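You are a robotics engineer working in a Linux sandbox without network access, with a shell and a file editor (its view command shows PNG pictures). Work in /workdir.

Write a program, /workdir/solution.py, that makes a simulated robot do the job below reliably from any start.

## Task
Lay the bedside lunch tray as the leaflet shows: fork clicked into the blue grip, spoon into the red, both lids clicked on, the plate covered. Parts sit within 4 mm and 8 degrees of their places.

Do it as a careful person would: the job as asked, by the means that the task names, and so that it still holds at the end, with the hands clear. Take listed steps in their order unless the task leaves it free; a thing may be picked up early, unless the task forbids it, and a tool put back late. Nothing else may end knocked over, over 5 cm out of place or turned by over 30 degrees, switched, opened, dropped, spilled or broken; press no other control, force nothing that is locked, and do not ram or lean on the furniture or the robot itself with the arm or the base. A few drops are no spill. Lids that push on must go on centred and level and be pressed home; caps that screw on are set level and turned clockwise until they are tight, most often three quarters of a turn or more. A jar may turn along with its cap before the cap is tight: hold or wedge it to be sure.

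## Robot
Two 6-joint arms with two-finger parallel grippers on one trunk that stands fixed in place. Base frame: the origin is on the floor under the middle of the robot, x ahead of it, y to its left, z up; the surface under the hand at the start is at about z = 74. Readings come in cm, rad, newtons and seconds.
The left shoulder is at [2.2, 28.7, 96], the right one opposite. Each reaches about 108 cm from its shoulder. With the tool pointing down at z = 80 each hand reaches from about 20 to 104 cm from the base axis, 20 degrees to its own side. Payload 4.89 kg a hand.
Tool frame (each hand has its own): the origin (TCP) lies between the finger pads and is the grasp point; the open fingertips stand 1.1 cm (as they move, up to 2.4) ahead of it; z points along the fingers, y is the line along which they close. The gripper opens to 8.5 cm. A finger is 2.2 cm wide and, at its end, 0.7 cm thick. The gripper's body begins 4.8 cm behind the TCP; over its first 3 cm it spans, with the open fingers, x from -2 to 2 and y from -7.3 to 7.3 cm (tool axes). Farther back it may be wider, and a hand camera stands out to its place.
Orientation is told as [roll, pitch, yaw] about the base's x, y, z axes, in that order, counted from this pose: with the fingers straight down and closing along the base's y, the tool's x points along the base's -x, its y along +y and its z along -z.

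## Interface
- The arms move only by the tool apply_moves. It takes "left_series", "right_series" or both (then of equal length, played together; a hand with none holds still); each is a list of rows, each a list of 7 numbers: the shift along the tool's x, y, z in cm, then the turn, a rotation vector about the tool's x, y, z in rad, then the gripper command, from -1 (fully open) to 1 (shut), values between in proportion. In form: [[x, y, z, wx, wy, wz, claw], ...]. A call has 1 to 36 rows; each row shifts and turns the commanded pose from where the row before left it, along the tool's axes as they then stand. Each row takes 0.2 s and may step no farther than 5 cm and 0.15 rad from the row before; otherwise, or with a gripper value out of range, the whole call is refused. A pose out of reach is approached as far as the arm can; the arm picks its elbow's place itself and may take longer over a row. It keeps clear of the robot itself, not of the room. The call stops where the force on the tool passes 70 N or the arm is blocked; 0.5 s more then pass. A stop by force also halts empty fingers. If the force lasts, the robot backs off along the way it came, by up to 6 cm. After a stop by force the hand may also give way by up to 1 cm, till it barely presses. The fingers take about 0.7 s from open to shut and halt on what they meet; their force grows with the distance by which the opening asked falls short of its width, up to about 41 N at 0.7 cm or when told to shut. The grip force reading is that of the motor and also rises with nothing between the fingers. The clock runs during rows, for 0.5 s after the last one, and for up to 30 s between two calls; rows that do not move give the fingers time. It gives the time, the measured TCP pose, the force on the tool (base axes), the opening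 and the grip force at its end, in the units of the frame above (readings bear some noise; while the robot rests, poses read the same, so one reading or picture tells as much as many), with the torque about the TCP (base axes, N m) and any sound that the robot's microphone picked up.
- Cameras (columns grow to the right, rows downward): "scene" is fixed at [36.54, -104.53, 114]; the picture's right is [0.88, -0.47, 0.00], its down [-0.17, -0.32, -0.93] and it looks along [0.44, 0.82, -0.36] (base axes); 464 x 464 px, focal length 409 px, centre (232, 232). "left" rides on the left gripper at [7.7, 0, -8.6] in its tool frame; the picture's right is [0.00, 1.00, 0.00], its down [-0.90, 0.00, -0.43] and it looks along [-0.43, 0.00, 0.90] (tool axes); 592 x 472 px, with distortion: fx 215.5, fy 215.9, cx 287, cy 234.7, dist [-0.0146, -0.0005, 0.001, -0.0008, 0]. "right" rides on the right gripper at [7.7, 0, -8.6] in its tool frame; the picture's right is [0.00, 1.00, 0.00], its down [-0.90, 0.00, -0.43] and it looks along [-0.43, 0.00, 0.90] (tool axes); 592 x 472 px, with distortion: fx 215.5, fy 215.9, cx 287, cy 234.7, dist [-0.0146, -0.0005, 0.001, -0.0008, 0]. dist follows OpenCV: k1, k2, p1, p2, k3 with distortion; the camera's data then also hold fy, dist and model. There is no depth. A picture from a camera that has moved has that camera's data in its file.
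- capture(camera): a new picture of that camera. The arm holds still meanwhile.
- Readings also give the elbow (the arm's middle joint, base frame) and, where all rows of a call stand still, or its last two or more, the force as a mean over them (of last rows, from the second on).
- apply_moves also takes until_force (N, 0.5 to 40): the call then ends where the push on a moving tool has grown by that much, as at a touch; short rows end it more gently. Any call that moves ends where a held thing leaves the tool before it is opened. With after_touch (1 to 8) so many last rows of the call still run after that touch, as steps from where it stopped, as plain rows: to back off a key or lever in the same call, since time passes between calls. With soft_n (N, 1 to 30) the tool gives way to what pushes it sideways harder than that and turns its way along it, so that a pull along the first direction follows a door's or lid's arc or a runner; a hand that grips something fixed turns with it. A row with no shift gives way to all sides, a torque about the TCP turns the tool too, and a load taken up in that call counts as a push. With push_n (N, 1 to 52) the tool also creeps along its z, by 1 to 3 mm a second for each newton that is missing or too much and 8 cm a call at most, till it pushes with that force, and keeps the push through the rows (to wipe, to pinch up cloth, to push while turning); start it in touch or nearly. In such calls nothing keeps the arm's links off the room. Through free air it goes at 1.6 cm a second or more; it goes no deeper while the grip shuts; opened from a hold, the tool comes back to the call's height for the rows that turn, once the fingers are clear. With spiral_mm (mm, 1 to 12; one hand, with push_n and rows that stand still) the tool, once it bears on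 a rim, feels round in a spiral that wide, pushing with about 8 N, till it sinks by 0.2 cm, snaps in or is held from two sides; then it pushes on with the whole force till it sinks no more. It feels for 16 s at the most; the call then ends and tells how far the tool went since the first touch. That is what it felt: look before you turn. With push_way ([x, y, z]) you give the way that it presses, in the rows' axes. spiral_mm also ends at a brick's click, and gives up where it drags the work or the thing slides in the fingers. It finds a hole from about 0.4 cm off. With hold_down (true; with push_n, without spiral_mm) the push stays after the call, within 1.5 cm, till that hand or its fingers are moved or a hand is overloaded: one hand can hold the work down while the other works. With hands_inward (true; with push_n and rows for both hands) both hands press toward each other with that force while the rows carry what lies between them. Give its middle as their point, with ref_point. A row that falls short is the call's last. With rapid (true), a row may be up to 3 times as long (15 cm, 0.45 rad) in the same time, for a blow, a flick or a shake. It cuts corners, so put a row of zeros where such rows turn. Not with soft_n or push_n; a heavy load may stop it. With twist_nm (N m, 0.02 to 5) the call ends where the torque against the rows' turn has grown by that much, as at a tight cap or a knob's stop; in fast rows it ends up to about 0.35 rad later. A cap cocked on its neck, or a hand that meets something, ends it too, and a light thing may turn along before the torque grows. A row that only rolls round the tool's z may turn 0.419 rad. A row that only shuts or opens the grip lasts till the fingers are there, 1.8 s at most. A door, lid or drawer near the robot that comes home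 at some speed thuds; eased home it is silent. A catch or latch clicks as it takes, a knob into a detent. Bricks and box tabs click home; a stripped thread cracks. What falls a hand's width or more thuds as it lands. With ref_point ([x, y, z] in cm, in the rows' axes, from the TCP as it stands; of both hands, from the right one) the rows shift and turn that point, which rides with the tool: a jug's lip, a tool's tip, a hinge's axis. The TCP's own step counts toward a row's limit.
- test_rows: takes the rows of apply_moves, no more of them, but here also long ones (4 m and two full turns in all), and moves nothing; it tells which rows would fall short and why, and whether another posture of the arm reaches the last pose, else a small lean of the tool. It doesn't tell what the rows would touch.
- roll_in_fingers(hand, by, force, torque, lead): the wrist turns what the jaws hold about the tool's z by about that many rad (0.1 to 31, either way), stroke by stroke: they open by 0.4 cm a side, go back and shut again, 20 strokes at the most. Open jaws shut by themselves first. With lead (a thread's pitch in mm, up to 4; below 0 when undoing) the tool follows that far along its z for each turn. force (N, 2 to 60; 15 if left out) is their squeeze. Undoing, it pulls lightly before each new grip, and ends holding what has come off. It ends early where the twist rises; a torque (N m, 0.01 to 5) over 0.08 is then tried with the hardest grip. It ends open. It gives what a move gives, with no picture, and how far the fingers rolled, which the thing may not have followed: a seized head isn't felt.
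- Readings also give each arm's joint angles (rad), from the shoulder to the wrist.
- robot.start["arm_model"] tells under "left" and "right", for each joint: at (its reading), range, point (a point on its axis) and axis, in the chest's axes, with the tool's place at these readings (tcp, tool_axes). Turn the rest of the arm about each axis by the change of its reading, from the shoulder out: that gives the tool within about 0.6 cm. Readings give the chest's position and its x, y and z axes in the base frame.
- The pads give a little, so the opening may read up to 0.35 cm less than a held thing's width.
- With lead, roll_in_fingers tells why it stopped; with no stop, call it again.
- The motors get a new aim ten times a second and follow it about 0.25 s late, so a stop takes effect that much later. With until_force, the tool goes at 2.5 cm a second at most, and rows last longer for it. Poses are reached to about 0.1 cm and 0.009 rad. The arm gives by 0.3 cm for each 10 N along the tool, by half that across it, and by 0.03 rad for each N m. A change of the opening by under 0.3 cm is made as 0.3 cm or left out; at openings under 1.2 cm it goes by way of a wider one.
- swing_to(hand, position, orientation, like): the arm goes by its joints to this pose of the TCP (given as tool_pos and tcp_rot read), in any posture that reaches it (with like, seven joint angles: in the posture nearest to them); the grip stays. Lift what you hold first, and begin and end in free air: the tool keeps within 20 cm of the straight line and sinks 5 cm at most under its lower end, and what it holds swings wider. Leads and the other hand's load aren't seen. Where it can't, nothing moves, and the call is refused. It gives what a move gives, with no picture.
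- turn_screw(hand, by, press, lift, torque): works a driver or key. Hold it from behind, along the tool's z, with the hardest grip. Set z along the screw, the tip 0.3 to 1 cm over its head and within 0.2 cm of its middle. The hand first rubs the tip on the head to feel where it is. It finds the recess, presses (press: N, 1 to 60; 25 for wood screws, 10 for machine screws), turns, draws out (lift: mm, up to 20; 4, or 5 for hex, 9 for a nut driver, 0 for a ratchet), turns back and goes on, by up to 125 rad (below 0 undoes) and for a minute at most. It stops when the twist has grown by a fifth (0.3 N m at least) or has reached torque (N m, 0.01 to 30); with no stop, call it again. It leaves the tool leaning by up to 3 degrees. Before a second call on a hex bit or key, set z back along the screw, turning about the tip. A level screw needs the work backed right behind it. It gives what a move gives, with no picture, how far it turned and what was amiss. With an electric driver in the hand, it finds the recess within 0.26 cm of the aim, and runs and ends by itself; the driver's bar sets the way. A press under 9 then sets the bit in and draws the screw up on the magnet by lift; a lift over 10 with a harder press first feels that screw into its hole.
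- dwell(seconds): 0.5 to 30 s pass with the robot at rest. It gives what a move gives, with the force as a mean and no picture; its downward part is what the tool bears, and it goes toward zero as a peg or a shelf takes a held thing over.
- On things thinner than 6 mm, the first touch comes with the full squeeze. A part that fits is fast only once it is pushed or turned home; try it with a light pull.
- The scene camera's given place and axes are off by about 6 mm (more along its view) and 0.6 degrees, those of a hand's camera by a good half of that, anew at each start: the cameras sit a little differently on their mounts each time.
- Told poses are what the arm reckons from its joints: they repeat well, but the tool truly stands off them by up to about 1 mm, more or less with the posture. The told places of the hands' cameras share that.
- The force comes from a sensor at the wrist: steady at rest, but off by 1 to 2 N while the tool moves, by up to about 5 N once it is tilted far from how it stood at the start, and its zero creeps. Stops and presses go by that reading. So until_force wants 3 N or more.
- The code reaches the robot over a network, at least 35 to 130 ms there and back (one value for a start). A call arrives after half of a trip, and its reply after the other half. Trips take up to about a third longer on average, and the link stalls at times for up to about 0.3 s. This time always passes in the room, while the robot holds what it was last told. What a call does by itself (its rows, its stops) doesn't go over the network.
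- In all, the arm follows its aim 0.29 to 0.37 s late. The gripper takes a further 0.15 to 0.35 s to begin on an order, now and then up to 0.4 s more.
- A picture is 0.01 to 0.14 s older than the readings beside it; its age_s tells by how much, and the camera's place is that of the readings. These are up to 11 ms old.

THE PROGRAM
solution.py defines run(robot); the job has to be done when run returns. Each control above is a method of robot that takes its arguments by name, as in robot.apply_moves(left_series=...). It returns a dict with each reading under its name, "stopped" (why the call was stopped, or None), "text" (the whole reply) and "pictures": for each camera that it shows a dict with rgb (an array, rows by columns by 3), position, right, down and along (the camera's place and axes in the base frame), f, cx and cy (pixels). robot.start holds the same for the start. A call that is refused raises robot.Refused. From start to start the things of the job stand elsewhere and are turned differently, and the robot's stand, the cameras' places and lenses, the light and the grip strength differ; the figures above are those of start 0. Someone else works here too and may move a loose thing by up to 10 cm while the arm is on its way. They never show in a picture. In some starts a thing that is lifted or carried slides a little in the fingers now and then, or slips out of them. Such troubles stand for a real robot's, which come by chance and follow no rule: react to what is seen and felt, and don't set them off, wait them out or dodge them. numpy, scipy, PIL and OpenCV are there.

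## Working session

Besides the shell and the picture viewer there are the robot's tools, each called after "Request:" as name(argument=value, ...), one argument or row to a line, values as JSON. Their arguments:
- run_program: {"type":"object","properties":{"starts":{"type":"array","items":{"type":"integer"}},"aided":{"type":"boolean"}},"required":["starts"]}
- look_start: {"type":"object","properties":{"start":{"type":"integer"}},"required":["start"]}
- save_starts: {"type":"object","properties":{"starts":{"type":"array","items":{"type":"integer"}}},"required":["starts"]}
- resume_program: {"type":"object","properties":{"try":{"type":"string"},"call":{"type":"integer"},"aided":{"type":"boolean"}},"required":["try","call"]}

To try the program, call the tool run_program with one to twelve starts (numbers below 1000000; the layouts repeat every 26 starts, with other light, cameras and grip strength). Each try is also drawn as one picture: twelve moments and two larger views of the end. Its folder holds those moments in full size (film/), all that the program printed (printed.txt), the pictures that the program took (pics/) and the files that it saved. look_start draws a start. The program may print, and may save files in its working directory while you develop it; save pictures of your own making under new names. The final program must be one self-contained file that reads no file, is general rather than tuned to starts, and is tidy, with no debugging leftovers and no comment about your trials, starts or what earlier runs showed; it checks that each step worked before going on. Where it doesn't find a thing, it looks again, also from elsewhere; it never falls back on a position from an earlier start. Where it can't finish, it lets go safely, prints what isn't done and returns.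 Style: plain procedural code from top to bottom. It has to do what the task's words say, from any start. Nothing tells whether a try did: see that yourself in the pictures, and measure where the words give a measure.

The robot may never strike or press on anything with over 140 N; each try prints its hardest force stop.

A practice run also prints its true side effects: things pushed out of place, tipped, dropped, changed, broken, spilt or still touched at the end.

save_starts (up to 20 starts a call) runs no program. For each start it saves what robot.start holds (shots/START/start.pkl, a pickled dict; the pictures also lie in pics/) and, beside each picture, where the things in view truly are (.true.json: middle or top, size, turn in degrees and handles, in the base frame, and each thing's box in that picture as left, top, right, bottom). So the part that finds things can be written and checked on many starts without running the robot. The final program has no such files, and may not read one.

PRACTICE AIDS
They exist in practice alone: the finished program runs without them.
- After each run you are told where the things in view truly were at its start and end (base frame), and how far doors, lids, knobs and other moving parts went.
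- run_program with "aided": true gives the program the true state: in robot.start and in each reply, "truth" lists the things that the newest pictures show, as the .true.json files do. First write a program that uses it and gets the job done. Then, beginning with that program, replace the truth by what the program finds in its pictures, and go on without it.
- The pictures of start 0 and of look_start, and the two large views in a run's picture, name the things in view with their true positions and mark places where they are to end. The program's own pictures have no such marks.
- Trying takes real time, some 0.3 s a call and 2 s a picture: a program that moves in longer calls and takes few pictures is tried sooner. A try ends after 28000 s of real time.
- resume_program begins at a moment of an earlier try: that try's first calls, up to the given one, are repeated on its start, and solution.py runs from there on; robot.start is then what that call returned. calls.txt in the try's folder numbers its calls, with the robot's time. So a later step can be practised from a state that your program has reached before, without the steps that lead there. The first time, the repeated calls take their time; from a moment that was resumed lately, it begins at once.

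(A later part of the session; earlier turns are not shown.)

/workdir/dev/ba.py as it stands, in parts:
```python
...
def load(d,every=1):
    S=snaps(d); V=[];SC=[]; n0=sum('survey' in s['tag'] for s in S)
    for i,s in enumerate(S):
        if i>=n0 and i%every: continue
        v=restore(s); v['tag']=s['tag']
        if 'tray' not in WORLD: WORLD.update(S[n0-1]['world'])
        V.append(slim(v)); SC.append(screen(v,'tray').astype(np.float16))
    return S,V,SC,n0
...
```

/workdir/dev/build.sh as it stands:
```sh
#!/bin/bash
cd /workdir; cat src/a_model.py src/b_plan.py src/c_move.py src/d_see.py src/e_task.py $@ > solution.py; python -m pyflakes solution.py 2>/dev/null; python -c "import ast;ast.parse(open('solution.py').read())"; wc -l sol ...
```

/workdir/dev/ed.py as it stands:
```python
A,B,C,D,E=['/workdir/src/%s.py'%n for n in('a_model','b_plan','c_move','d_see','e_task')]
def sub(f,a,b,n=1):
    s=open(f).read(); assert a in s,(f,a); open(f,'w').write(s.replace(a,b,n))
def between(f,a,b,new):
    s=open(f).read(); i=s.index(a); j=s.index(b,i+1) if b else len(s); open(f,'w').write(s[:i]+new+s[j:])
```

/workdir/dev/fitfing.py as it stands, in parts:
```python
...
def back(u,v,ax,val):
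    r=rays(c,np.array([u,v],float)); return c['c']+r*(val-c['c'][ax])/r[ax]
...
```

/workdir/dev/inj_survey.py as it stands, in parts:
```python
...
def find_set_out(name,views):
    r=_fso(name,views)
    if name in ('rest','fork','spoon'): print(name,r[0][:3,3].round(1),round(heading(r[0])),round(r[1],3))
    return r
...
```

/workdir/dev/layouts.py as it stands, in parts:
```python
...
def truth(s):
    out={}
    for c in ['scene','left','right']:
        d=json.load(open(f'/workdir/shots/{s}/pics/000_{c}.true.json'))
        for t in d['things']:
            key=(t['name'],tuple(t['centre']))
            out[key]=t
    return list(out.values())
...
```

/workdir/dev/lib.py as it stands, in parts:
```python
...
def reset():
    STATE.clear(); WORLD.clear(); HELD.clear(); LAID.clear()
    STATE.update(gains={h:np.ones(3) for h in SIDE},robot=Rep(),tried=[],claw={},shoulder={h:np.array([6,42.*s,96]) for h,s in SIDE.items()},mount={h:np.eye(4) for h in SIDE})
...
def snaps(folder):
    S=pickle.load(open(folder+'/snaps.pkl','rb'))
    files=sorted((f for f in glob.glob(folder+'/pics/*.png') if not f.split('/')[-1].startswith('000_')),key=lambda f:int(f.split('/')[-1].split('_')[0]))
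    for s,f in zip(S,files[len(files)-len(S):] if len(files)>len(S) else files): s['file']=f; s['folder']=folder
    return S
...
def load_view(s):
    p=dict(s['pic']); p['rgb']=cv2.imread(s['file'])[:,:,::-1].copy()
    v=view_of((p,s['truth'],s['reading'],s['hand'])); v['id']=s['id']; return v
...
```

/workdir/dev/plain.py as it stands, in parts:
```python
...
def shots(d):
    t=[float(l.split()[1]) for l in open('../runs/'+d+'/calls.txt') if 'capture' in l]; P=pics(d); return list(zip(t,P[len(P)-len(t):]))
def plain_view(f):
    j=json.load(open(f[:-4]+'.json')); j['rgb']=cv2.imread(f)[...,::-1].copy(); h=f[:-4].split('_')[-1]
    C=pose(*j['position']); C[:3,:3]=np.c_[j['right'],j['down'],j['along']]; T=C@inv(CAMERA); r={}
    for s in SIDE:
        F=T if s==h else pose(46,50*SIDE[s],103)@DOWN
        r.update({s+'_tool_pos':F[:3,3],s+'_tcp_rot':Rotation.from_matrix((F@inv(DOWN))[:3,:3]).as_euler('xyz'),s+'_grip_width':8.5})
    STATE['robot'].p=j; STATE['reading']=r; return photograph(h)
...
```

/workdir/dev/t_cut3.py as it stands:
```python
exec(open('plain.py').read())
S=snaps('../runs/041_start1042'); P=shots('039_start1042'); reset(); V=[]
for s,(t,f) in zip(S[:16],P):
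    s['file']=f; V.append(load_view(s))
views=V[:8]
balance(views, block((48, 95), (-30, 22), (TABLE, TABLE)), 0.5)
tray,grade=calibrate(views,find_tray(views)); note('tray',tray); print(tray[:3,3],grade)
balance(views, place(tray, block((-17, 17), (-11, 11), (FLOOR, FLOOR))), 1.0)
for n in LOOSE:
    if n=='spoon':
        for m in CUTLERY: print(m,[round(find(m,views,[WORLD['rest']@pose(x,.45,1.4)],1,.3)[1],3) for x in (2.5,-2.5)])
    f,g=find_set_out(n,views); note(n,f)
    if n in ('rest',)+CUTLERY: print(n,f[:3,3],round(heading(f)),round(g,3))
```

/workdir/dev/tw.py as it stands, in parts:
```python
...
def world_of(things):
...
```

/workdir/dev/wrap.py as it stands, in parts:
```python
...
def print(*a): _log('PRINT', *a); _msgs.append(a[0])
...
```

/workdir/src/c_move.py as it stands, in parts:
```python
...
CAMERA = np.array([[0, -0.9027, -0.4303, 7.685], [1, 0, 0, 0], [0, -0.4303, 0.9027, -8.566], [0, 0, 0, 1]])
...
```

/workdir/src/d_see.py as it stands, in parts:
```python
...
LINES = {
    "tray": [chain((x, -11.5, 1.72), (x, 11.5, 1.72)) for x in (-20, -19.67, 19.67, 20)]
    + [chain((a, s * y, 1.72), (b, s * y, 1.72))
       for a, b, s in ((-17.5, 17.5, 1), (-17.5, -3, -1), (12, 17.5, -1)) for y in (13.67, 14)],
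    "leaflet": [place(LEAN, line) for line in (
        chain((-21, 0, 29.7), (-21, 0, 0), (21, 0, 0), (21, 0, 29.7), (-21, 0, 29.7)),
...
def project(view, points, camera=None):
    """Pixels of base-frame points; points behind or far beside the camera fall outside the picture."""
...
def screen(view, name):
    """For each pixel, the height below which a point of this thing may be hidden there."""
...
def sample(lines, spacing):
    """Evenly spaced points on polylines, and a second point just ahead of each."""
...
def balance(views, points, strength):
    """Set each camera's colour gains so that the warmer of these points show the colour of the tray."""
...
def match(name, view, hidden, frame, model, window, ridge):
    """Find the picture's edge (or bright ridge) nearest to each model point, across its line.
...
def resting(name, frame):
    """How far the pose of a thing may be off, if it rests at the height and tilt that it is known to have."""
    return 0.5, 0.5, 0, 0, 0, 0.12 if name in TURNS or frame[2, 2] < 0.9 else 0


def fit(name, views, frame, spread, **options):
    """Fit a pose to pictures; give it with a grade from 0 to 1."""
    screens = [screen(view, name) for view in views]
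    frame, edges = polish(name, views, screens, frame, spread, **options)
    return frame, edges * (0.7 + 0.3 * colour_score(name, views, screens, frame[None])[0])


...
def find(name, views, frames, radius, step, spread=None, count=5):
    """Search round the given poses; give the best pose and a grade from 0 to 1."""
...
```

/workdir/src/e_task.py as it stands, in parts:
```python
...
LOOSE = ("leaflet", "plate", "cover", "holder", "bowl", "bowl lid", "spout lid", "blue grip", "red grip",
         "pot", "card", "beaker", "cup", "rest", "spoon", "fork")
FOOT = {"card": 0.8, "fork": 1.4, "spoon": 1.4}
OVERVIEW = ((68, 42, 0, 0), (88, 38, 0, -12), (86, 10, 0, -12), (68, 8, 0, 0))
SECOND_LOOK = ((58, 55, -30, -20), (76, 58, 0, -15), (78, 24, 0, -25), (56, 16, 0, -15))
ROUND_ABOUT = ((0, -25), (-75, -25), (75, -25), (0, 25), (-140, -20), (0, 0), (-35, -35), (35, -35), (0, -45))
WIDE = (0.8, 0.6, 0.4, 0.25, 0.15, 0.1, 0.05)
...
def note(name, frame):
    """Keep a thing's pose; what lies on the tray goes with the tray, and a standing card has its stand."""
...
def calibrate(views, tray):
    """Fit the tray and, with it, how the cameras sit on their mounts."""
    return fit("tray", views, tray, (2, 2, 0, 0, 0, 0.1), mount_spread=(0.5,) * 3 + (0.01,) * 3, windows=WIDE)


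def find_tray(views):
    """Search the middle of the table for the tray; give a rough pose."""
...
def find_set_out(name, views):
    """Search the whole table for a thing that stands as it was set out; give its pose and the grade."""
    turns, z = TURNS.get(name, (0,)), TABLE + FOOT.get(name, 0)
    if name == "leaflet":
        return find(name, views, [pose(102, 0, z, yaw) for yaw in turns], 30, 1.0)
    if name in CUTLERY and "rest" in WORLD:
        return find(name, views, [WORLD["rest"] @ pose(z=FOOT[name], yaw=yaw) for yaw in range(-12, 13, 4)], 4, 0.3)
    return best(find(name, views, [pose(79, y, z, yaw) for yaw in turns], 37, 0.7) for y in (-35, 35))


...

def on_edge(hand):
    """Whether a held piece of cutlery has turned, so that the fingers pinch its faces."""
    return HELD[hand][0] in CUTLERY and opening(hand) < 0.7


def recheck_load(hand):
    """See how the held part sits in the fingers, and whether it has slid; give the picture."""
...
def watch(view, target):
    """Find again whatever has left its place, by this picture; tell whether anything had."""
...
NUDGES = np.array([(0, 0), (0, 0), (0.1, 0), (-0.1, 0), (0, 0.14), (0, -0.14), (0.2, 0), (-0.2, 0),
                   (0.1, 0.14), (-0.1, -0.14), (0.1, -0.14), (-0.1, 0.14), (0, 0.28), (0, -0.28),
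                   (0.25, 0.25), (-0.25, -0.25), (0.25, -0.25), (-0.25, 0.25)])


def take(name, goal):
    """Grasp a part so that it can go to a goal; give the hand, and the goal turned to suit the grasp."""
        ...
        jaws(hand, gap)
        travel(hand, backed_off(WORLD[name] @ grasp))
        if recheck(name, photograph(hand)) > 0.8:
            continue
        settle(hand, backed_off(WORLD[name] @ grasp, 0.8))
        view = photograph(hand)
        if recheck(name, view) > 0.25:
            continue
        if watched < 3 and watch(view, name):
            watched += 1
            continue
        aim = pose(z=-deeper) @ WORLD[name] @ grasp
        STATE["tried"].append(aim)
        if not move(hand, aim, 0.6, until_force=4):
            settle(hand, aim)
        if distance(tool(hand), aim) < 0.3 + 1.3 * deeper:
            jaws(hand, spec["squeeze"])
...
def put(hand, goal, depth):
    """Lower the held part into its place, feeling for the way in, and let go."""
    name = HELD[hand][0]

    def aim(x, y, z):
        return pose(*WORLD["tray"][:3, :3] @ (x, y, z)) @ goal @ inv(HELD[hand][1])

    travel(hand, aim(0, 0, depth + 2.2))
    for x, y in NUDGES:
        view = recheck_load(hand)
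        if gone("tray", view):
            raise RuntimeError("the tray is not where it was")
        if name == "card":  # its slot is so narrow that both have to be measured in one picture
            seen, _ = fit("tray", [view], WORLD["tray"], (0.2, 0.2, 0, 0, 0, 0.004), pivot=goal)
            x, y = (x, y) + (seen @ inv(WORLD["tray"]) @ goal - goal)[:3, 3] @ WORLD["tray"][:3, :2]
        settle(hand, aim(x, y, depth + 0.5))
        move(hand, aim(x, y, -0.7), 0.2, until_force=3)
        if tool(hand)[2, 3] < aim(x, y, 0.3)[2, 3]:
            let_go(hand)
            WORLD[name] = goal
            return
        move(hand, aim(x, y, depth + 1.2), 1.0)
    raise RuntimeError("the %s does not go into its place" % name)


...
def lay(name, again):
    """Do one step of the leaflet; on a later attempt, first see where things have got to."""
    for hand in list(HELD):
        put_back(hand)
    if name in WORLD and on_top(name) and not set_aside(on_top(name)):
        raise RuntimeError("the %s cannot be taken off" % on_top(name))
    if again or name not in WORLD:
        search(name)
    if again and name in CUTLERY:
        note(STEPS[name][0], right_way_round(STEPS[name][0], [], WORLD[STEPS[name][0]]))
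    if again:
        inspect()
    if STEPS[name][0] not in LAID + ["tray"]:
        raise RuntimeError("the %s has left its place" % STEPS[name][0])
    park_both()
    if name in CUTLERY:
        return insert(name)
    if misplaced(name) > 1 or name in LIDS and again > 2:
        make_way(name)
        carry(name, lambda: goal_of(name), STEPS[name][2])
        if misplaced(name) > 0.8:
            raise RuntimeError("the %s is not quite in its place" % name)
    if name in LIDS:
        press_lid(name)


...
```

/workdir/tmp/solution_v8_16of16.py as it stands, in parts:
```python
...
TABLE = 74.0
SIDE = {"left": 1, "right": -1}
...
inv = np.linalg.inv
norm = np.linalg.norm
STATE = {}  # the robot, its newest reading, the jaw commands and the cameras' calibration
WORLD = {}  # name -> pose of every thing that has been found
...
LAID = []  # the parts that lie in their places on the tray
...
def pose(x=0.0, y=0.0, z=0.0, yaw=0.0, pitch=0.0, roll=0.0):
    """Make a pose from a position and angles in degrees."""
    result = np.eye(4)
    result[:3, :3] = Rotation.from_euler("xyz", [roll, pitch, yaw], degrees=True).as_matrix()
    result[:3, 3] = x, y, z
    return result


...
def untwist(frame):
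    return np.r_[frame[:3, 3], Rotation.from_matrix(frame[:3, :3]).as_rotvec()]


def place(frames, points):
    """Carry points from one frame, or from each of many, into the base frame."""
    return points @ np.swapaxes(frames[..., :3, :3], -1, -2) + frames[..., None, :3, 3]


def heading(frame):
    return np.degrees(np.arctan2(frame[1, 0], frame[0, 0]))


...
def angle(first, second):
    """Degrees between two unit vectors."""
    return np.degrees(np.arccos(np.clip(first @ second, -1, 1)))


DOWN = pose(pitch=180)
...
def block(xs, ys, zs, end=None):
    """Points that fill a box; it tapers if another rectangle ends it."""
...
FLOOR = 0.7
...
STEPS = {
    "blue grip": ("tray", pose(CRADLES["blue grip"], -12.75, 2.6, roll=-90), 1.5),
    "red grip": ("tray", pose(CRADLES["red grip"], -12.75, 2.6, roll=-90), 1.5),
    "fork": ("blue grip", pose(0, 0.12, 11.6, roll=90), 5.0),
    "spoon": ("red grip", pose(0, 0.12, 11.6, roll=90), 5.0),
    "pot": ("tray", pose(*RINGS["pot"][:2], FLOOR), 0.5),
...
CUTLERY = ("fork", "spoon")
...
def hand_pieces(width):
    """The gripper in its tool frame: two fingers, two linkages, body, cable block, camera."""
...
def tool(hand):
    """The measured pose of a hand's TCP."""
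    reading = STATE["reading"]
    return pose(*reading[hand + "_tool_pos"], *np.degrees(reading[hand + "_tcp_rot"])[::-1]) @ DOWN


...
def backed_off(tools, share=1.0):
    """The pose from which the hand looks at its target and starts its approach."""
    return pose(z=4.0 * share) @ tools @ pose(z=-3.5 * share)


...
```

```bash
cd /workdir/dev; cat >> t_cut3.py <<'E'
print({h:untwist(STATE['mount'][h]) for h in SIDE})
for _ in range(2):
    t,g=calibrate(V,WORLD['tray']); note('tray',t); print(t[:3,3],heading(t),g)
print({h:untwist(STATE['mount'][h]) for h in SIDE})
for name in [name for name in LOOSE if name in WORLD]:
    frame = WORLD["tray"] @ inv(tray) @ WORLD[name]
    f,g=fit(name, views, frame, resting(name, frame), windows=WIDE); note(name,f)
    if name in ('rest',)+CUTLERY: print(name,frame[:3,3],f[:3,3],round(heading(f)),round(g,3))
print([ (s['id'],s['hand'],np.round(s['pic']['position'],2).tolist(),np.round(json.load(open(f[:-4]+'.json'))['position'],2).tolist()) for s,(t,f) in zip(S[:16],P)][4:10])
E
python t_cut3.py | tail -9; sed -n 25,34p ../runs/039_start1042/calls.txt; grep -n -A6 '^11[0-9] \|^9[5-9] ' ../runs/039_start1042/calls.txt | head -0; awk '$2>205 && $2<226' ../runs/039_start1042/calls.txt
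```

```text
fork [ 65.388 -38.524  75.4  ] 180 0.592
{'left': array([-0.27 , -1.067,  0.135, -0.062, -0.001, -0.004]), 'right': array([ 0.405,  1.953,  1.205, -0.006, -0.013, -0.003])}
[76.4    3.208 74.   ] 90.64171092896304 0.3784293873712953
[75.466  3.347 74.   ] 90.5444349524086 0.44279488187959376
{'left': array([-0.484,  0.025,  0.403, -0.008,  0.001,  0.008]), 'right': array([ 0.335,  0.955,  0.662,  0.002, -0.011,  0.002])}
rest [ 66.237 -37.517  74.   ] [ 66.389 -37.566  74.   ] 180 0.541
spoon [ 68.798 -38.175  75.4  ] [ 68.897 -38.114  75.4  ] 179 0.649
fork [ 63.712 -38.21   75.4  ] [ 63.9   -37.927  75.4  ] 180 0.567
[(12, 'right', [60.42, -42.12, 115.56], [60.43, -42.05, 115.49]), (14, 'right', [78.82, -38.07, 113.85], [78.75, -38.15, 113.88]), (16, 'right', [76.87, -10.17, 113.89], [76.89, -10.06, 113.77]), (18, 'right', [60.46, -8.01, 115.56], [60.51, -7.99, 115.51]), (21, 'right', [70.13, -6.85, 95.4], [70.03, -6.85, 95.06]), (23, 'right', [70.26, 3.01, 97.3], [70.32, 3.04, 97.41])]
25 69.4 s capture
26 77.5 s apply_moves
27 77.5 s capture
28 82.3 s apply_moves
29 86.2 s apply_moves
30 86.2 s capture
31 89.0 s apply_moves
32 89.1 s capture
33 93.5 s apply_moves
34 93.6 s capture
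87 205.6 s apply_moves
88 205.7 s capture
89 212.5 s apply_moves
90 216.4 s apply_moves
91 216.5 s capture
92 218.8 s apply_moves
93 222.6 s apply_moves
94 222.7 s capture
95 224.1 s apply_moves
96 225.2 s apply_moves
97 225.3 s capture
```

```bash
cd /workdir/dev; cat > t_cut4.py <<'E'
exec(open('plain.py').read())
S=snaps('../runs/041_start1042'); P=shots('039_start1042'); reset(); V=[]
def told(p): C=pose(*p['position']); C[:3,:3]=np.c_[p['right'],p['down'],p['along']]; return C
for s,(t,f) in zip(S[:16],P):
    j=json.load(open(f[:-4]+'.json')); STATE['reading']=s['reading']; h=s['hand']
    T=told(j)@inv(told(s['pic']))@tool(h)
    s['reading']=dict(s['reading']); s['reading'].update({h+'_tool_pos':T[:3,3].round(2),h+'_tcp_rot':Rotation.from_matrix((T@inv(DOWN))[:3,:3]).as_euler('xyz').round(3)})
    s['pic']=j; s['file']=f; V.append(load_view(s))
views=V[:8]
balance(views, block((48, 95), (-30, 22), (TABLE, TABLE)), 0.5)
r=find_tray(views); print('rough',r[:3,3],heading(r))
tray,grade=calibrate(views,r); note('tray',tray); print(tray[:3,3],grade,{h:untwist(STATE['mount'][h]) for h in SIDE})
balance(views, place(tray, block((-17, 17), (-11, 11), (FLOOR, FLOOR))), 1.0)
for n in LOOSE:
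    if n=='spoon':
        for m in CUTLERY: print(m,[round(find(m,views,[WORLD['rest']@pose(x,.45,1.4)],1,.3)[1],3) for x in (2.5,-2.5)])
    f,g=find_set_out(n,views); note(n,f)
    if n in ('rest',)+CUTLERY: print(n,f[:3,3],round(heading(f)),round(g,3))
for _ in range(4):
    t,g=calibrate(V,WORLD['tray']); note('tray',t); print(t[:3,3],heading(t),g,{h:untwist(STATE['mount'][h]) for h in SIDE})
E
python t_cut4.py
```

```text
rough [74.2  3.5 74. ] 89.99999999999999
[75.607  2.981 74.   ] 0.632992324607449 {'left': array([ 0.016, -0.752,  0.382, -0.023, -0.013, -0.007]), 'right': array([-0.071,  0.87 ,  0.884, -0.003, -0.009,  0.001])}
rest [ 66.646 -37.944  74.   ] 180 0.708
fork [np.float64(0.629), np.float64(0.525)]
spoon [np.float64(0.617), np.float64(0.642)]
spoon [ 69.187 -38.476  75.4  ] -180 0.638
fork [ 64.149 -38.29   75.4  ] 180 0.629
[74.725  3.595 74.   ] 90.8289509405007 0.7544807507520516 {'left': array([-0.162, -0.272,  0.055,  0.006,  0.003,  0.003]), 'right': array([ 0.492,  0.361,  0.393,  0.002, -0.009,  0.001])}
[74.725  3.595 74.   ] 90.83235462153452 0.7528961555533298 {'left': array([-0.163, -0.268,  0.056,  0.006,  0.003,  0.003]), 'right': array([ 0.492,  0.358,  0.39 ,  0.002, -0.009,  0.001])}
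[74.725  3.595 74.   ] 90.83237187458256 0.7528985326807881 {'left': array([-0.164, -0.268,  0.056,  0.006,  0.003,  0.003]), 'right': array([ 0.492,  0.358,  0.39 ,  0.002, -0.009,  0.001])}
[74.725  3.595 74.   ] 90.83237501660956 0.7529010479234575 {'left': array([-0.163, -0.268,  0.056,  0.006,  0.003,  0.003]), 'right': array([ 0.492,  0.358,  0.39 ,  0.002, -0.009,  0.001])}
```

```bash
cd /workdir/dev; cat > t_kind.py <<'E'
exec(open('plain.py').read())
from layouts import truth
def approach(d):
    W=tw.world_of(truth(int(d.split('start')[1])%26)); out=[]
    if not all(n in W for n in CUTLERY): return out
    for n in CUTLERY:
        got=[]
        for t,f in shots(d)[16:]:
            j=json.load(open(f[:-4]+'.json')); C=pose(*j['position']); C[:3,:3]=np.c_[j['right'],j['down'],j['along']]; T=C@inv(CAMERA)
            l=(inv(W[n])@T)[:3,3]
            if abs(l[0])<1.2 and abs(l[1])<5 and 3.6<l[2]<12 and len(got)<2: got.append((n,f,W[n],l[2]))
        out+=got
    return out
if __name__=='__main__':
    D=[os.path.basename(p) for k in ('028','029','030','031','037','038','039','040') for p in sorted(glob.glob('../runs/%s_*'%k))]
    R=[(d,)+c for d in D for c in approach(d)]; pickle.dump(R,open('../tmp/kind.pkl','wb')); print(len(R))
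    I=[]
    for d,n,f,F,z in R[::9][:24]:
        I.append(cv2.resize(cv2.imread(f)[120:380,190:390],(200,260)))
    I+=[I[0]*0]*(-len(I)%8); cv2.imwrite('../tmp/a.png',np.vstack([np.hstack(I[k:k+8]) for k in range(0,len(I),8)]))
    print([round(r[4],1) for r in R[:12]])
E
python t_kind.py
```

```text
220
[np.float64(9.5), np.float64(7.9), np.float64(9.5), np.float64(7.9), np.float64(9.4), np.float64(7.9), np.float64(9.4), np.float64(7.9), np.float64(9.5), np.float64(7.9), np.float64(9.5), np.float64(7.9)]
```

View /workdir/tmp/a.png

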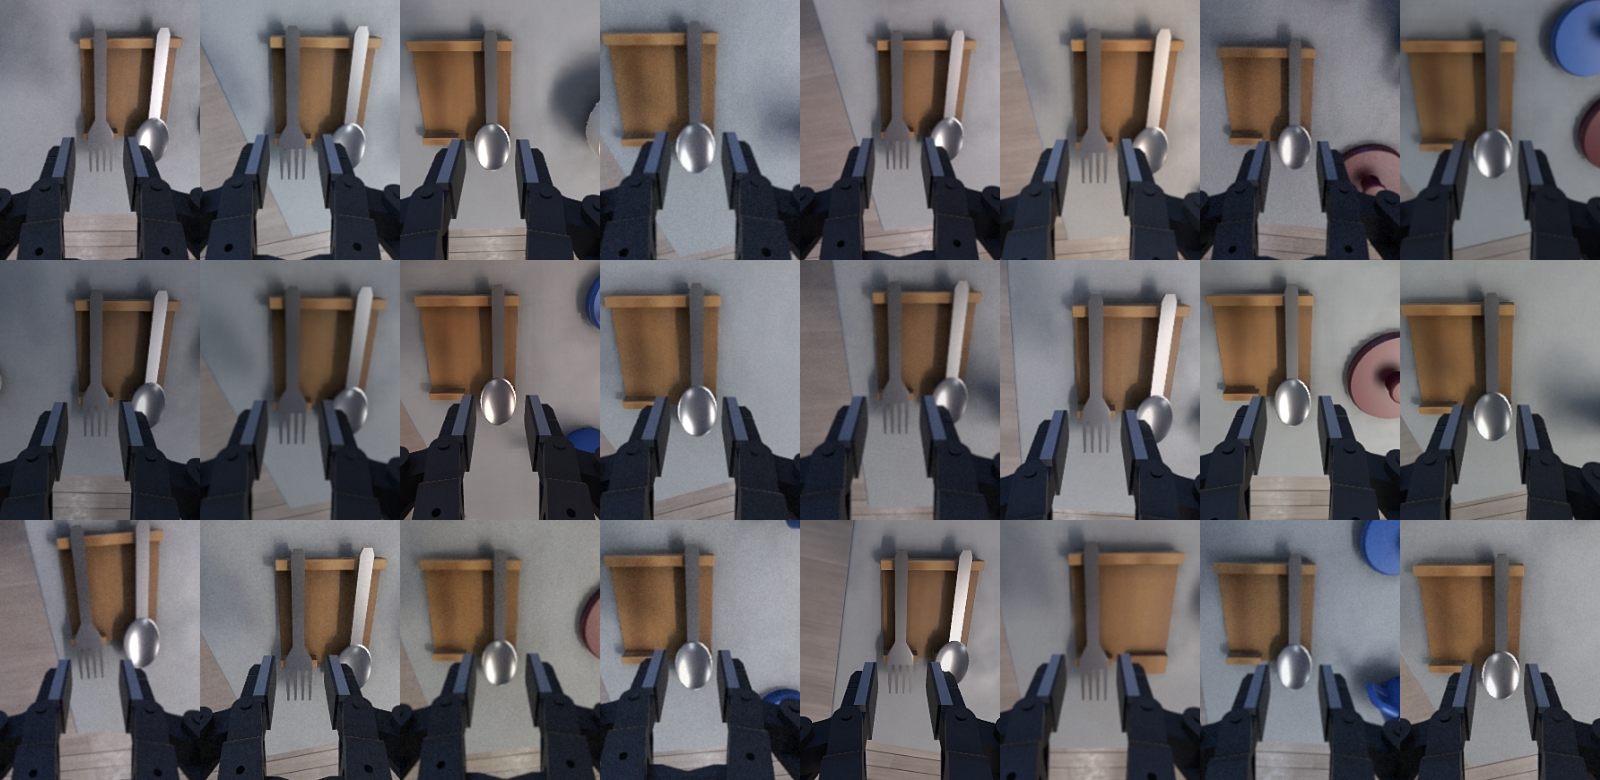

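```bash
cd /workdir/dev; cat > t_kind2.py <<'E'
exec(open('plain.py').read())
R=pickle.load(open('../tmp/kind.pkl','rb')); out=[]
def pv(f):
    v=plain_view(f); h=v['hand']; v['hands']=[place(tool(h),p) for p in hand_pieces(3.0)[:5]]; return v
def head(name,v,frame):
    model=sample(LINES[name],0.3); model=model[:,model[0,:,1]>2]
    P,found,w,across=match(name,v,screen(v,name),frame,model,0.05,False)
    return (w*np.exp(-.5*(((project(v,place(frame,P))-found)*across).sum(1))**2)).sum()/(len(w)+5)
for d,n,f,F,z in R:
    reset(); v=pv(f); fr={m:find(m,[v],[F],1,.3,count=1) for m in CUTLERY}; o=[m for m in CUTLERY if m!=n][0]
    same=fit(o,[v],fr[n][0],resting(o,F)); back=fit(n,[v],fr[o][0],resting(o,F))
    out.append((n=='fork',fr[n][1],same[1],back[1],fr[o][1],head(n,v,fr[n][0]),head(o,v,same[0]),head(n,v,back[0]),head(o,v,fr[o][0])))
out=np.array(out); np.save('../tmp/kind.npy',out)
for k,n in ((1,'fork'),(0,'spoon')):
    q=out[out[:,0]==k]; print(n,len(q))
    for lab,x in (('whole right-wrong',q[:,1]-q[:,2]),('whole, from wrong',q[:,3]-q[:,4]),('head right',q[:,5]),('head wrong',q[:,6]),('head diff',q[:,5]-q[:,6]),('head, from wrong',q[:,7]-q[:,8])): print('  ',lab,np.percentile(x,(0,2,10,50,90,100)).round(2))
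E
time python t_kind2.py
```

```text
fork 110
   whole right-wrong [0.02 0.06 0.08 0.14 0.17 0.21]
   whole, from wrong [0.04 0.05 0.09 0.14 0.19 0.22]
   head right [0.49 0.53 0.62 0.7  0.78 0.82]
   head wrong [0.15 0.18 0.2  0.25 0.29 0.34]
   head diff [0.27 0.32 0.36 0.45 0.54 0.57]
   head, from wrong [0.26 0.29 0.34 0.46 0.54 0.59]
spoon 110
   whole right-wrong [0.16 0.18 0.2  0.25 0.28 0.32]
   whole, from wrong [0.06 0.08 0.13 0.24 0.28 0.38]
   head right [0.5  0.52 0.57 0.66 0.73 0.76]
   head wrong [0.2  0.21 0.22 0.25 0.28 0.32]
   head diff [0.23 0.25 0.31 0.42 0.49 0.52]
   head, from wrong [-0.05 -0.03  0.08  0.32  0.43  0.48]
real	0m44.712s
user	0m43.075s
sys	0m0.544s
```

```bash
cd /workdir/dev; cat > e1.py <<'E'
exec(open('ed.py').read())
sub(E,'''FOOT = {"card": 0.8, "fork": 1.4, "spoon": 1.4}
''','''FOOT = {"card": 0.8, "fork": 1.4, "spoon": 1.4}
SLOTS = {"fork": 2.5, "spoon": -2.5}  # across the cutlery rest, whose high rail bears the fork's head
''')
sub(E,'''        return find(name, views, [WORLD["rest"] @ pose(z=FOOT[name], yaw=yaw) for yaw in range(-12, 13, 4)], 4, 0.3)
''','''        frames = [WORLD["rest"] @ pose(SLOTS[name], 0.4, FOOT[name], yaw) for yaw in range(-12, 13, 4)]
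        return find(name, views, frames, 2, 0.3)
''')
sub(E,'''def on_edge(hand):''','''def tell_apart(name, view):
    """Fork and spoon have the same handle: swap the two if a close picture shows the other's head."""
    frame = WORLD.pop(name)
    seen = max([part for part in CUTLERY if part not in LAID],
               key=lambda part: fit(part, [view], frame, resting(part, frame))[1] + 0.03 * (part == name))
    WORLD[name], WORLD[seen] = WORLD.get(seen, frame), frame
    if seen != name:
        raise RuntimeError("the %s was mistaken for the %s" % (seen, name))


def on_edge(hand):''')
sub(E,'''        if watched < 3 and watch(view, name):''','''        if name in CUTLERY:
            tell_apart(name, view)
        if watched < 3 and watch(view, name):''')
E
python e1.py; ./build.sh; python - <<'E'
exec(open('plain.py').read())
I=[]
for t,f in shots('039_start1041'):
    if round(t) in (599,607,611,615,623,627,661,710):
        im=cv2.resize(cv2.imread(f)[150:360,170:400],None,fx=1.7,fy=1.7,interpolation=cv2.INTER_CUBIC); im=np.clip(im*1.4,0,255).astype(np.uint8); cv2.putText(im,'%.0f'%t,(3,14),0,.5,(0,255,255),1); I.append(im)
        j=json.load(open(f[:-4]+'.json')); C=pose(*j['position']); C[:3,:3]=np.c_[j['right'],j['down'],j['along']]; T=C@inv(CAMERA); print(t,T[:3,3],T[:3,2])
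cv2.imwrite('../tmp/a.png',np.vstack([np.hstack(I[k:k+4]) for k in (0,4)]))
E
```

```text
1709 solution.py
598.6 [88.462  4.229 84.822] [ 0.172 -0.042 -0.984]
607.1 [88.952  4.172 81.408] [ 0.172 -0.036 -0.984]
610.6 [76.659 15.437 82.204] [ 0.159  0.007 -0.987]
615.4 [76.823 15.561 81.204] [ 0.157 -0.005 -0.988]
622.6 [76.782 15.506 81.22 ] [ 0.159  0.    -0.987]
627.4 [76.794 15.291 81.23 ] [ 0.171 -0.    -0.985]
660.7 [76.755 15.662 81.148] [ 0.168 -0.005 -0.986]
709.5 [76.481 15.229 81.202] [ 0.191 -0.    -0.982]
```

View /workdir/tmp/a.png

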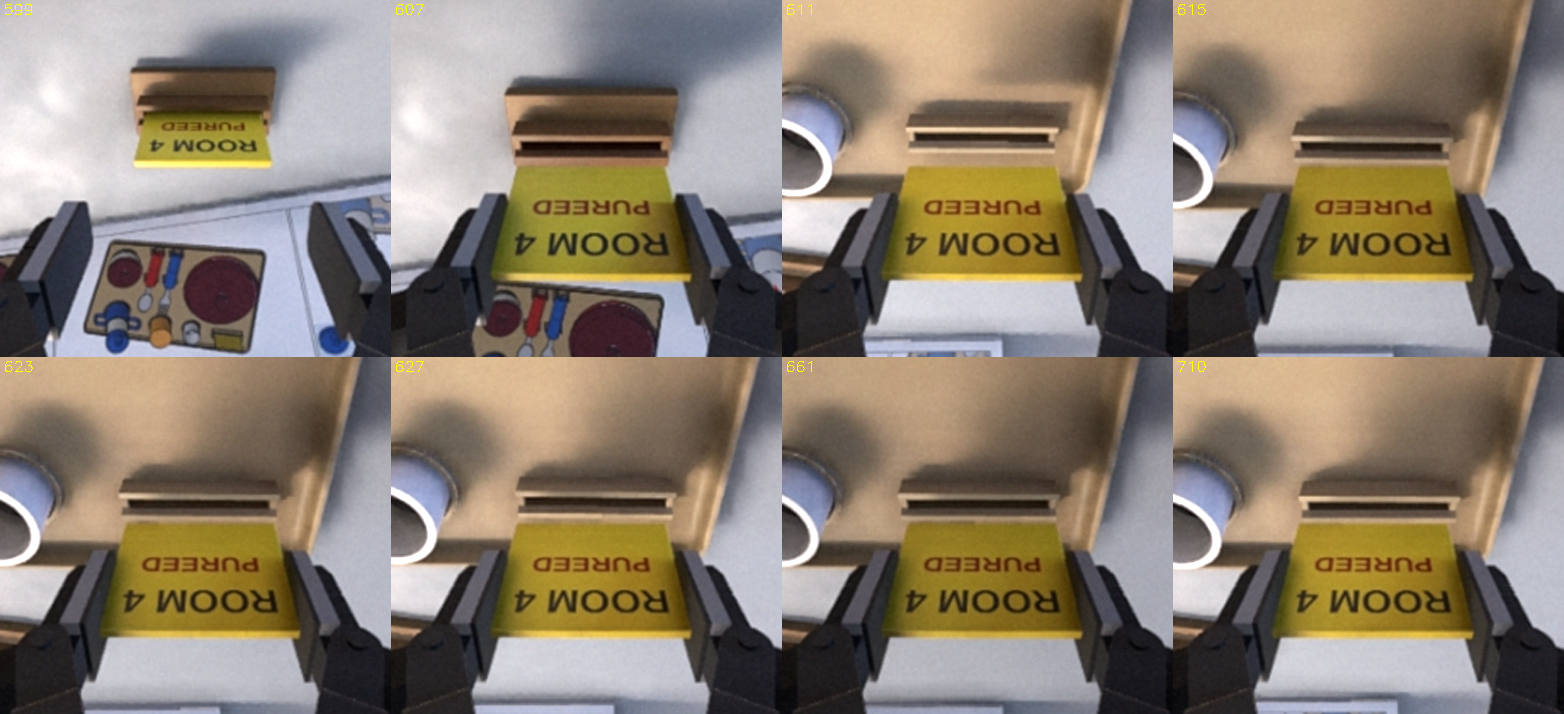

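```bash
cd /workdir/dev; awk '$2>598 && $2<735 {printf "%s:%s%s ", $1, $2, ($4=="capture"?"c\n":"")}' ../runs/039_start1041/calls.txt; echo; grep -n "def settle" -B0 -A14 ../src/c_move.py; grep -n "def move" -A12 ../src/c_move.py;  grep -n "def follow" -A26 ../src/c_move.py; grep -n "def send" -A18 ../src/c_move.py; ls ../runs/039_start1041
```

```text
266:598.5 267:598.6c
 268:602.4 269:603.5 270:605.3 271:607.0 272:607.1c
 273:610.5 274:610.6c
 275:612.0 276:613.9 277:615.3 278:615.4c
 279:616.9 280:618.0 281:619.2 282:621.1 283:622.5 284:622.6c
 285:624.0 286:625.9 287:627.3 288:627.4c
 289:628.8 290:629.9 291:631.1 292:633.1 293:634.5 294:634.6c
 295:635.9 296:637.1 297:638.3 298:639.9 299:641.3 300:641.4c
 301:642.8 302:644.0 303:645.9 304:647.3 305:647.4c
 306:648.7 307:649.9 308:651.1 309:653.1 310:654.5 311:654.6c
 312:656.0 313:657.2 314:659.2 315:660.6 316:660.7c
 317:662.1 318:663.2 319:664.4 320:666.0 321:667.5 322:667.6c
 323:668.9 324:671.3 325:672.7 326:672.8c
 327:674.2 328:675.4 329:677.2 330:678.6 331:678.7c
 332:680.1 333:681.3 334:683.0 335:684.4 336:684.5c
 337:685.9 338:687.1 339:688.7 340:690.1 341:690.2c
 342:691.6 343:693.6 344:695.0 345:695.1c
 346:696.5 347:698.3 348:699.7 349:699.8c
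 350:701.2 351:703.1 352:704.5 353:704.6c
 354:706.0 355:708.0 356:709.4 357:709.5c
 358:710.9 359:712.0 360:713.2 361:715.0 362:716.3 363:719.7 364:721.5 365:723.1 366:724.9 367:726.5 368:727.9 369:729.5 370:731.4 371:731.5c
 372:734.7 373:734.9c
 
51:def settle(hand, end):
52-    """Move to a pose through free air and work off what the arm falls short of it."""
53-    for _ in range(3):
54-        error = untwist(inv(tool(hand)) @ end)
55-        if norm(error[:3]) < 0.06 and norm(error[3:]) < 0.008:
56-            return
57-        if move(hand, end):
58-            raise RuntimeError("the %s hand was stopped" % hand)
59-    if distance(tool(hand), end) > 0.5:
60-        raise RuntimeError("the %s hand does not get to its place" % hand)
61-
62-
63-def travel(hand, end):
64-    """Go to a pose past whatever stands between. A grip, which could roll away, stays upright till near the end."""
65-    name, in_tool = HELD.get(hand, (None, None))
43:def move(hand, end, step=2.0, **options):
44-    """Go straight to a pose. Leaving a thing that was only pressed may read as its loss; that is no stop."""
45-    stopped = follow(hand, [tool(hand), end], step, **options)
46-    if stopped and "left the tool" in stopped:
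47-        stopped = follow(hand, [tool(hand), end], step, **options)
48-    return stopped
49-
50-
51-def settle(hand, end):
52-    """Move to a pose through free air and work off what the arm falls short of it."""
53-    for _ in range(3):
54-        error = untwist(inv(tool(hand)) @ end)
55-        if norm(error[:3]) < 0.06 and norm(error[3:]) < 0.008:
22:def follow(hand, path, step=3.5, **options):
23-    """Move through the poses of a path, in rows of at most step cm; give the reason of a stop."""
24-    legs = np.array([untwist(inv(a) @ b) for a, b in zip(path, path[1:])])
25-    marks = np.r_[0, np.cumsum(np.maximum(norm(legs[:, :3], axis=1) / step,
26-                                          norm(legs[:, 3:], axis=1) / 0.12) + 1e-6)]
27-    frames = []
28-    for mark in np.linspace(0, marks[-1], int(marks[-1]) + 2):
29-        leg = min(np.searchsorted(marks, mark, "right"), len(legs)) - 1
30-        frames.append(path[leg] @ twist(legs[leg] * (mark - marks[leg]) / (marks[leg + 1] - marks[leg])))
31-    rows = [untwist(inv(a) @ b) for a, b in zip(frames, frames[1:])]
32-    if not options:
33-        rows.append(np.zeros(6))
34-    for first in range(0, len(rows), 36):
35-        stopped = send(hand, rows[first:first + 36], **options)
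36-        if stopped:
37-            return stopped
38-    if not options and norm(STATE["reading"][hand + "_wrist_force"]) > 14:
39-        return "the hand presses on something"
40-    return None
41-
42-
43-def move(hand, end, step=2.0, **options):
44-    """Go straight to a pose. Leaving a thing that was only pressed may read as its loss; that is no stop."""
45-    stopped = follow(hand, [tool(hand), end], step, **options)
46-    if stopped and "left the tool" in stopped:
47-        stopped = follow(hand, [tool(hand), end], step, **options)
48-    return stopped
5:def send(hand, rows, **options):
6-    """Play rows of (shift, turn) on one hand, keep the reading and see that nothing was lost."""
7-    series = [[float(value) for value in row] + [STATE["claw"][hand]] for row in rows]
8-    try:
9-        reading = STATE["reading"] = STATE["robot"].apply_moves(**{hand + "_series": series}, **options)
10-    except STATE["robot"].Refused as refusal:
11-        raise RuntimeError("a move was refused: %s" % refusal)
12-    STATE["clicks"] += "snap" in str(reading.get("heard"))
13-    for holder, (name, in_tool) in list(HELD.items()):
14-        WORLD[name] = tool(holder) @ in_tool
15-        least = 0.2 if name in CUTLERY else 0.4 * GRASPS[name]["width"]
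16-        if opening(holder) < least or reading[holder + "_grip_force"] < 2:
17-            del HELD[holder]
18-            raise RuntimeError("the %s fell from the fingers" % name)
19-    return reading["stopped"]
20-
21-
22-def follow(hand, path, step=3.5, **options):
23-    """Move through the poses of a path, in rows of at most step cm; give the reason of a stop."""
calls.txt
film
film.png
pics
printed.txt
solution.py
```

```bash
cd /workdir/dev; cat > t_card.py <<'E'
exec(open('plain.py').read())
from layouts import truth
D=[os.path.basename(p) for k in ('028','029','031','037','038','039','040') for p in sorted(glob.glob('../runs/%s_*'%k))]
R={}
for d in D:
    W=tw.world_of(truth(int(d.split('start')[1])%26)); G=W['tray']@STEPS['card'][1]; got=[]
    for t,f in shots(d)[16:]:
        j=json.load(open(f[:-4]+'.json')); C=pose(*j['position']); C[:3,:3]=np.c_[j['right'],j['down'],j['along']]; T=C@inv(CAMERA)
        l=(inv(G)@T)[:3,3]
        if abs(l[0])<1.2 and abs(l[1])<1.2 and 5<l[2]<7.8: got.append((f,l,(inv(G)@T)[:3,2]))
    R[d]=got; print(d[-4:],len(got),end=' | ')
pickle.dump(R,open('../tmp/card.pkl','wb'))
I=[]
for d in ('039_start1041','029_start1015','037_start1024','037_start1025'):
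    f,l,z=R[d][0]; print(d,l,z)
    im=cv2.resize(cv2.imread(f)[190:330,215:355],None,fx=2.8,fy=2.8,interpolation=cv2.INTER_CUBIC); I.append(np.clip(im*1.3,0,255).astype(np.uint8))
cv2.imwrite('../tmp/a.png',np.hstack(I))
E
python t_card.py
```

```text
1000 4 | 1001 1 | 1002 1 | 1003 1 | 1004 1 | 1005 3 | 1006 2 | 1007 1 | 1008 1 | 1009 6 | 1010 1 | 1011 1 | 1012 1 | 1013 5 | 1014 1 | 1015 1 | 1016 1 | 1017 1 | 1018 10 | 1019 1 | 1020 10 | 1021 3 | 1022 1 | 1023 1 | 1024 1 | 1025 1 | 1026 1 | 1027 1 | 1028 1 | 1029 2 | 1030 1 | 1031 1 | 1032 1 | 1033 1 | 1034 2 | 1035 1 | 1036 1 | 1037 1 | 1038 2 | 1039 1 | 1040 1 | 1041 19 | 1042 0 | 1043 1 | 1044 1 | 1045 1 | 1046 1 | 1047 0 | 1048 1 | 1049 1 | 039_start1041 [0.086 0.009 7.504] [-0.01   0.159 -0.987]
029_start1015 [-0.191 -0.113  6.71 ] [-0.001  0.165 -0.986]
037_start1024 [-0.027 -0.526  7.377] [-0.002  0.475 -0.88 ]
037_start1025 [-0.241 -0.083  7.477] [-0.006  0.326 -0.945]
```

View /workdir/tmp/a.png

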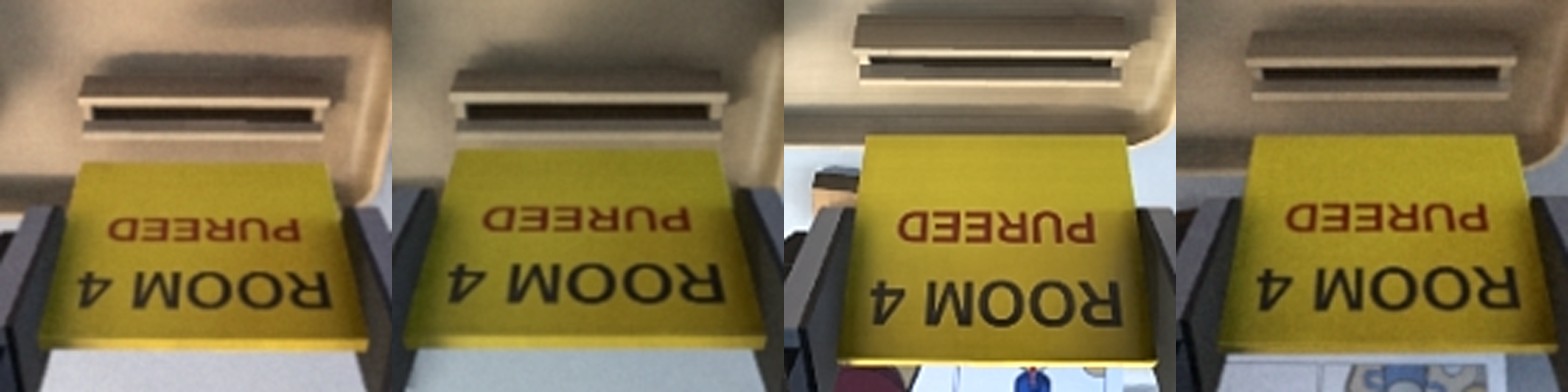

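```bash
cd /workdir/dev; grep -n "def backed_off" -A5 ../src/*.py | cut -d- -f3-; cat > t_card2.py <<'E'
exec(open('plain.py').read())
from layouts import truth
R=pickle.load(open('../tmp/card.pkl','rb'))
def T_of(f):
    j=json.load(open(f[:-4]+'.json')); C=pose(*j['position']); C[:3,:3]=np.c_[j['right'],j['down'],j['along']]; return C@inv(CAMERA)
back=norm((backed_off(np.eye(4)))[:3,3]); print(back)
for d,got in R.items():
    if len(got)<2: continue
    W=tw.world_of(truth(int(d.split('start')[1])%26)); G=inv(W['tray']@STEPS['card'][1]); F=[f for t,f in shots(d)]
    n=18 if d.endswith('1041') else len(got)
    def foot(T,up): # point 3.5 below the TCP along the upright of the first hover
        return (G@T@pose(*up))[:3,3]
    T0=T_of(got[0][0]); up=T0[:3,:3].T@np.array([0,0,-3.5])
    ok=foot(T_of(F[F.index(got[n-1][0])+1])@pose(z=back),up)
    print(d[-4:],'lean %.0f'%angle(T0[:3,2],(0,0,-1)),'z %.1f'%ok[2],' '.join('(%+.1f %+.1f)'%tuple(10*(foot(T_of(g[0]),up)-ok)[:2]) for g in got[1:n]))
E
python t_card2.py
```

```text
../src/b_plan.py:101:def backed_off(tools, share=1.0):
    """The pose from which the hand looks at its target and starts its approach."""
    return pose(z=4.0 * share) @ tools @ pose(z=-3.5 * share)


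def approach_strain(hand, tools, width, maps):
0.5
1000 lean 1 z 7.7 (+0.5 +1.5) (-0.6 +1.2) (+1.6 +0.1)
1005 lean 0 z 7.7 (-0.6 +0.4) (+0.6 +0.8)
1006 lean 9 z 7.7 (+0.1 +6.6)
1009 lean 28 z 7.1 (-0.2 +15.5) (-0.2 +16.4) (+0.8 +15.2) (-1.2 +16.0) (-0.5 +16.2)
1013 lean 47 z 3.2 (+2.9 -0.1) (+1.6 +0.3) (+2.5 +2.1) (+5.2 +0.2)
1018 lean 10 z 7.6 (+1.4 +6.7) (+0.7 +7.4) (+1.7 +5.9) (-0.3 +7.9) (+1.0 +8.7) (+0.8 +5.1) (+2.4 +7.9) (-1.0 +6.4) (+1.9 +8.7)
1020 lean 29 z 7.3 (+0.7 +15.9) (+0.3 +17.0) (+1.9 +16.3) (-0.6 +17.3) (+0.7 +18.1) (+0.7 +14.4) (+3.2 +16.2) (-1.0 +18.9) (+1.6 +18.0)
1021 lean 0 z 7.5 (-1.4 +0.5) (-0.6 +1.7)
1029 lean 28 z 7.2 (+0.5 +15.0)
1034 lean 9 z 7.6 (+0.6 +4.0)
1038 lean 19 z 7.4 (+0.1 +8.9)
1041 lean 9 z 16.5 (-111.9 -88.7) (-111.5 -89.0) (-109.4 -88.4) (-112.5 -88.8) (-111.3 -87.0) (-111.1 -90.6) (-108.3 -88.6) (-112.9 -89.0) (-109.8 -87.4) (-111.6 -91.4) (-109.6 -88.7) (-112.2 -87.3) (-110.7 -86.2) (-111.4 -93.1) (-108.8 -86.5) (-113.8 -92.7) (-108.7 -90.8)
```

```bash
cd /workdir/dev; sed -i 's/ok=foot(T_of(F\[F.index(got\[n-1\]\[0\])+1\])@pose(z=back),up)/ok=foot(pose(z=-4)@T_of(F[F.index(got[n-1][0])+1])@pose(z=3.5),up) if n<18 else foot(T0,up)/' t_card2.py; python t_card2.py; grep -l . ../runs/02[67]_*/log.txt | head -0; for f in ../runs/02[3-7]_*/log.txt; do awk -v f=$f '/> take \(card/{on=1} on&&/until=3/{n++; s=s" | "$(NF>0?0:0)} on&&/let_go/{if(n>2){print f, n; gsub(/ +/," ",s); gsub(/ w [0-9.]+ g [0-9.]+[^|]*/," ",s); gsub(/\| [0-9.]+ \.[0-9]+ [lr] [0-9]+ until=3/,"|",s); print s}; exit}' $f; done
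```

```text
0.5
1000 lean 1 z 0.7 (+0.3 +1.9) (-0.8 +1.6) (+1.4 +0.5)
1005 lean 0 z 0.7 (-0.5 +0.8) (+0.7 +1.1)
1006 lean 9 z 0.7 (-0.0 +1.7)
1009 lean 28 z 0.5 (+0.0 +1.2) (+0.1 +2.0) (+1.1 +0.9) (-0.9 +1.7) (-0.3 +1.9)
1013 lean 47 z -2.7 (+3.1 -22.9) (+1.8 -22.4) (+2.7 -20.7) (+5.4 -22.5)
1018 lean 10 z 0.6 (+1.4 +1.6) (+0.6 +2.4) (+1.7 +0.8) (-0.4 +2.9) (+1.0 +3.7) (+0.7 +0.1) (+2.4 +2.9) (-1.1 +1.3) (+1.8 +3.6)
1020 lean 29 z 0.7 (+1.0 +1.5) (+0.6 +2.6) (+2.2 +1.8) (-0.3 +2.9) (+1.0 +3.7) (+1.0 -0.0) (+3.5 +1.8) (-0.7 +4.5) (+1.9 +3.5)
1021 lean 0 z 0.5 (-1.4 +0.6) (-0.6 +1.7)
1029 lean 28 z 0.5 (+0.6 +0.7)
1034 lean 9 z 0.6 (+0.5 -0.9)
1038 lean 19 z 0.6 (+0.3 -1.2)
1041 lean 9 z 4.0 (-0.8 +1.6) (-0.5 +1.2) (+1.7 +1.8) (-1.4 +1.5) (-0.2 +3.2) (-0.0 -0.3) (+2.8 +1.6) (-1.9 +1.3) (+1.3 +2.8) (-0.6 -1.2) (+1.5 +1.5) (-1.1 +2.9) (+0.3 +4.0) (-0.3 -2.8) (+2.3 +3.7) (-2.7 -2.4) (+2.3 -0.6)
```

```bash
cd /workdir/dev; cat > e2.py <<'E'
exec(open('ed.py').read())
sub(E,'''                   (0.25, 0.25), (-0.25, -0.25), (0.25, -0.25), (-0.25, 0.25)])
''','''                   (0.25, 0.25), (-0.25, -0.25), (0.25, -0.25), (-0.25, 0.25)])
FINE_NUDGES = np.array(sorted([(0.08 * x, 0.08 * y) for x in range(-1, 2) for y in range(-5, 6)],
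                              key=lambda nudge: np.hypot(2.4 * nudge[0], nudge[1])))
''')
sub(E,'''    for x, y in NUDGES:
        view = recheck_load(hand)''','''    for x, y in FINE_NUDGES if name == "card" else NUDGES:
        view = recheck_load(hand)''')
E
python e2.py; cat > inj_swap.py <<'E'

_sv=survey
def survey():
    _sv(); WORLD['fork'],WORLD['spoon']=WORLD['spoon'],WORLD['fork']
FINE_NUDGES=FINE_NUDGES+(0.05,0.25)
for _n in ('plate','cover','bowl','bowl lid','holder','beaker','spout lid'): _STOP=True
_lay=lay
def lay(name,again):
    if name=='plate': raise SystemExit
    return _lay(name,again)
E
python - <<'E'
exec(open('lib.py').read()); print(list(STEPS)); print(FINE_NUDGES[:14].tolist())
E
./build.sh dev/wrap.py dev/inj_swap.py
```

```text
['blue grip', 'red grip', 'fork', 'spoon', 'pot', 'cup', 'card', 'plate', 'cover', 'bowl', 'bowl lid', 'holder', 'beaker', 'spout lid']
[[0.0, 0.0], [0.0, -0.08], [0.0, 0.08], [0.0, -0.16], [0.0, 0.16], [-0.08, 0.0], [0.08, 0.0], [-0.08, -0.08], [-0.08, 0.08], [0.08, -0.08], [0.08, 0.08], [0.0, -0.24], [0.0, 0.24], [-0.08, -0.16]]
1795 solution.py
```

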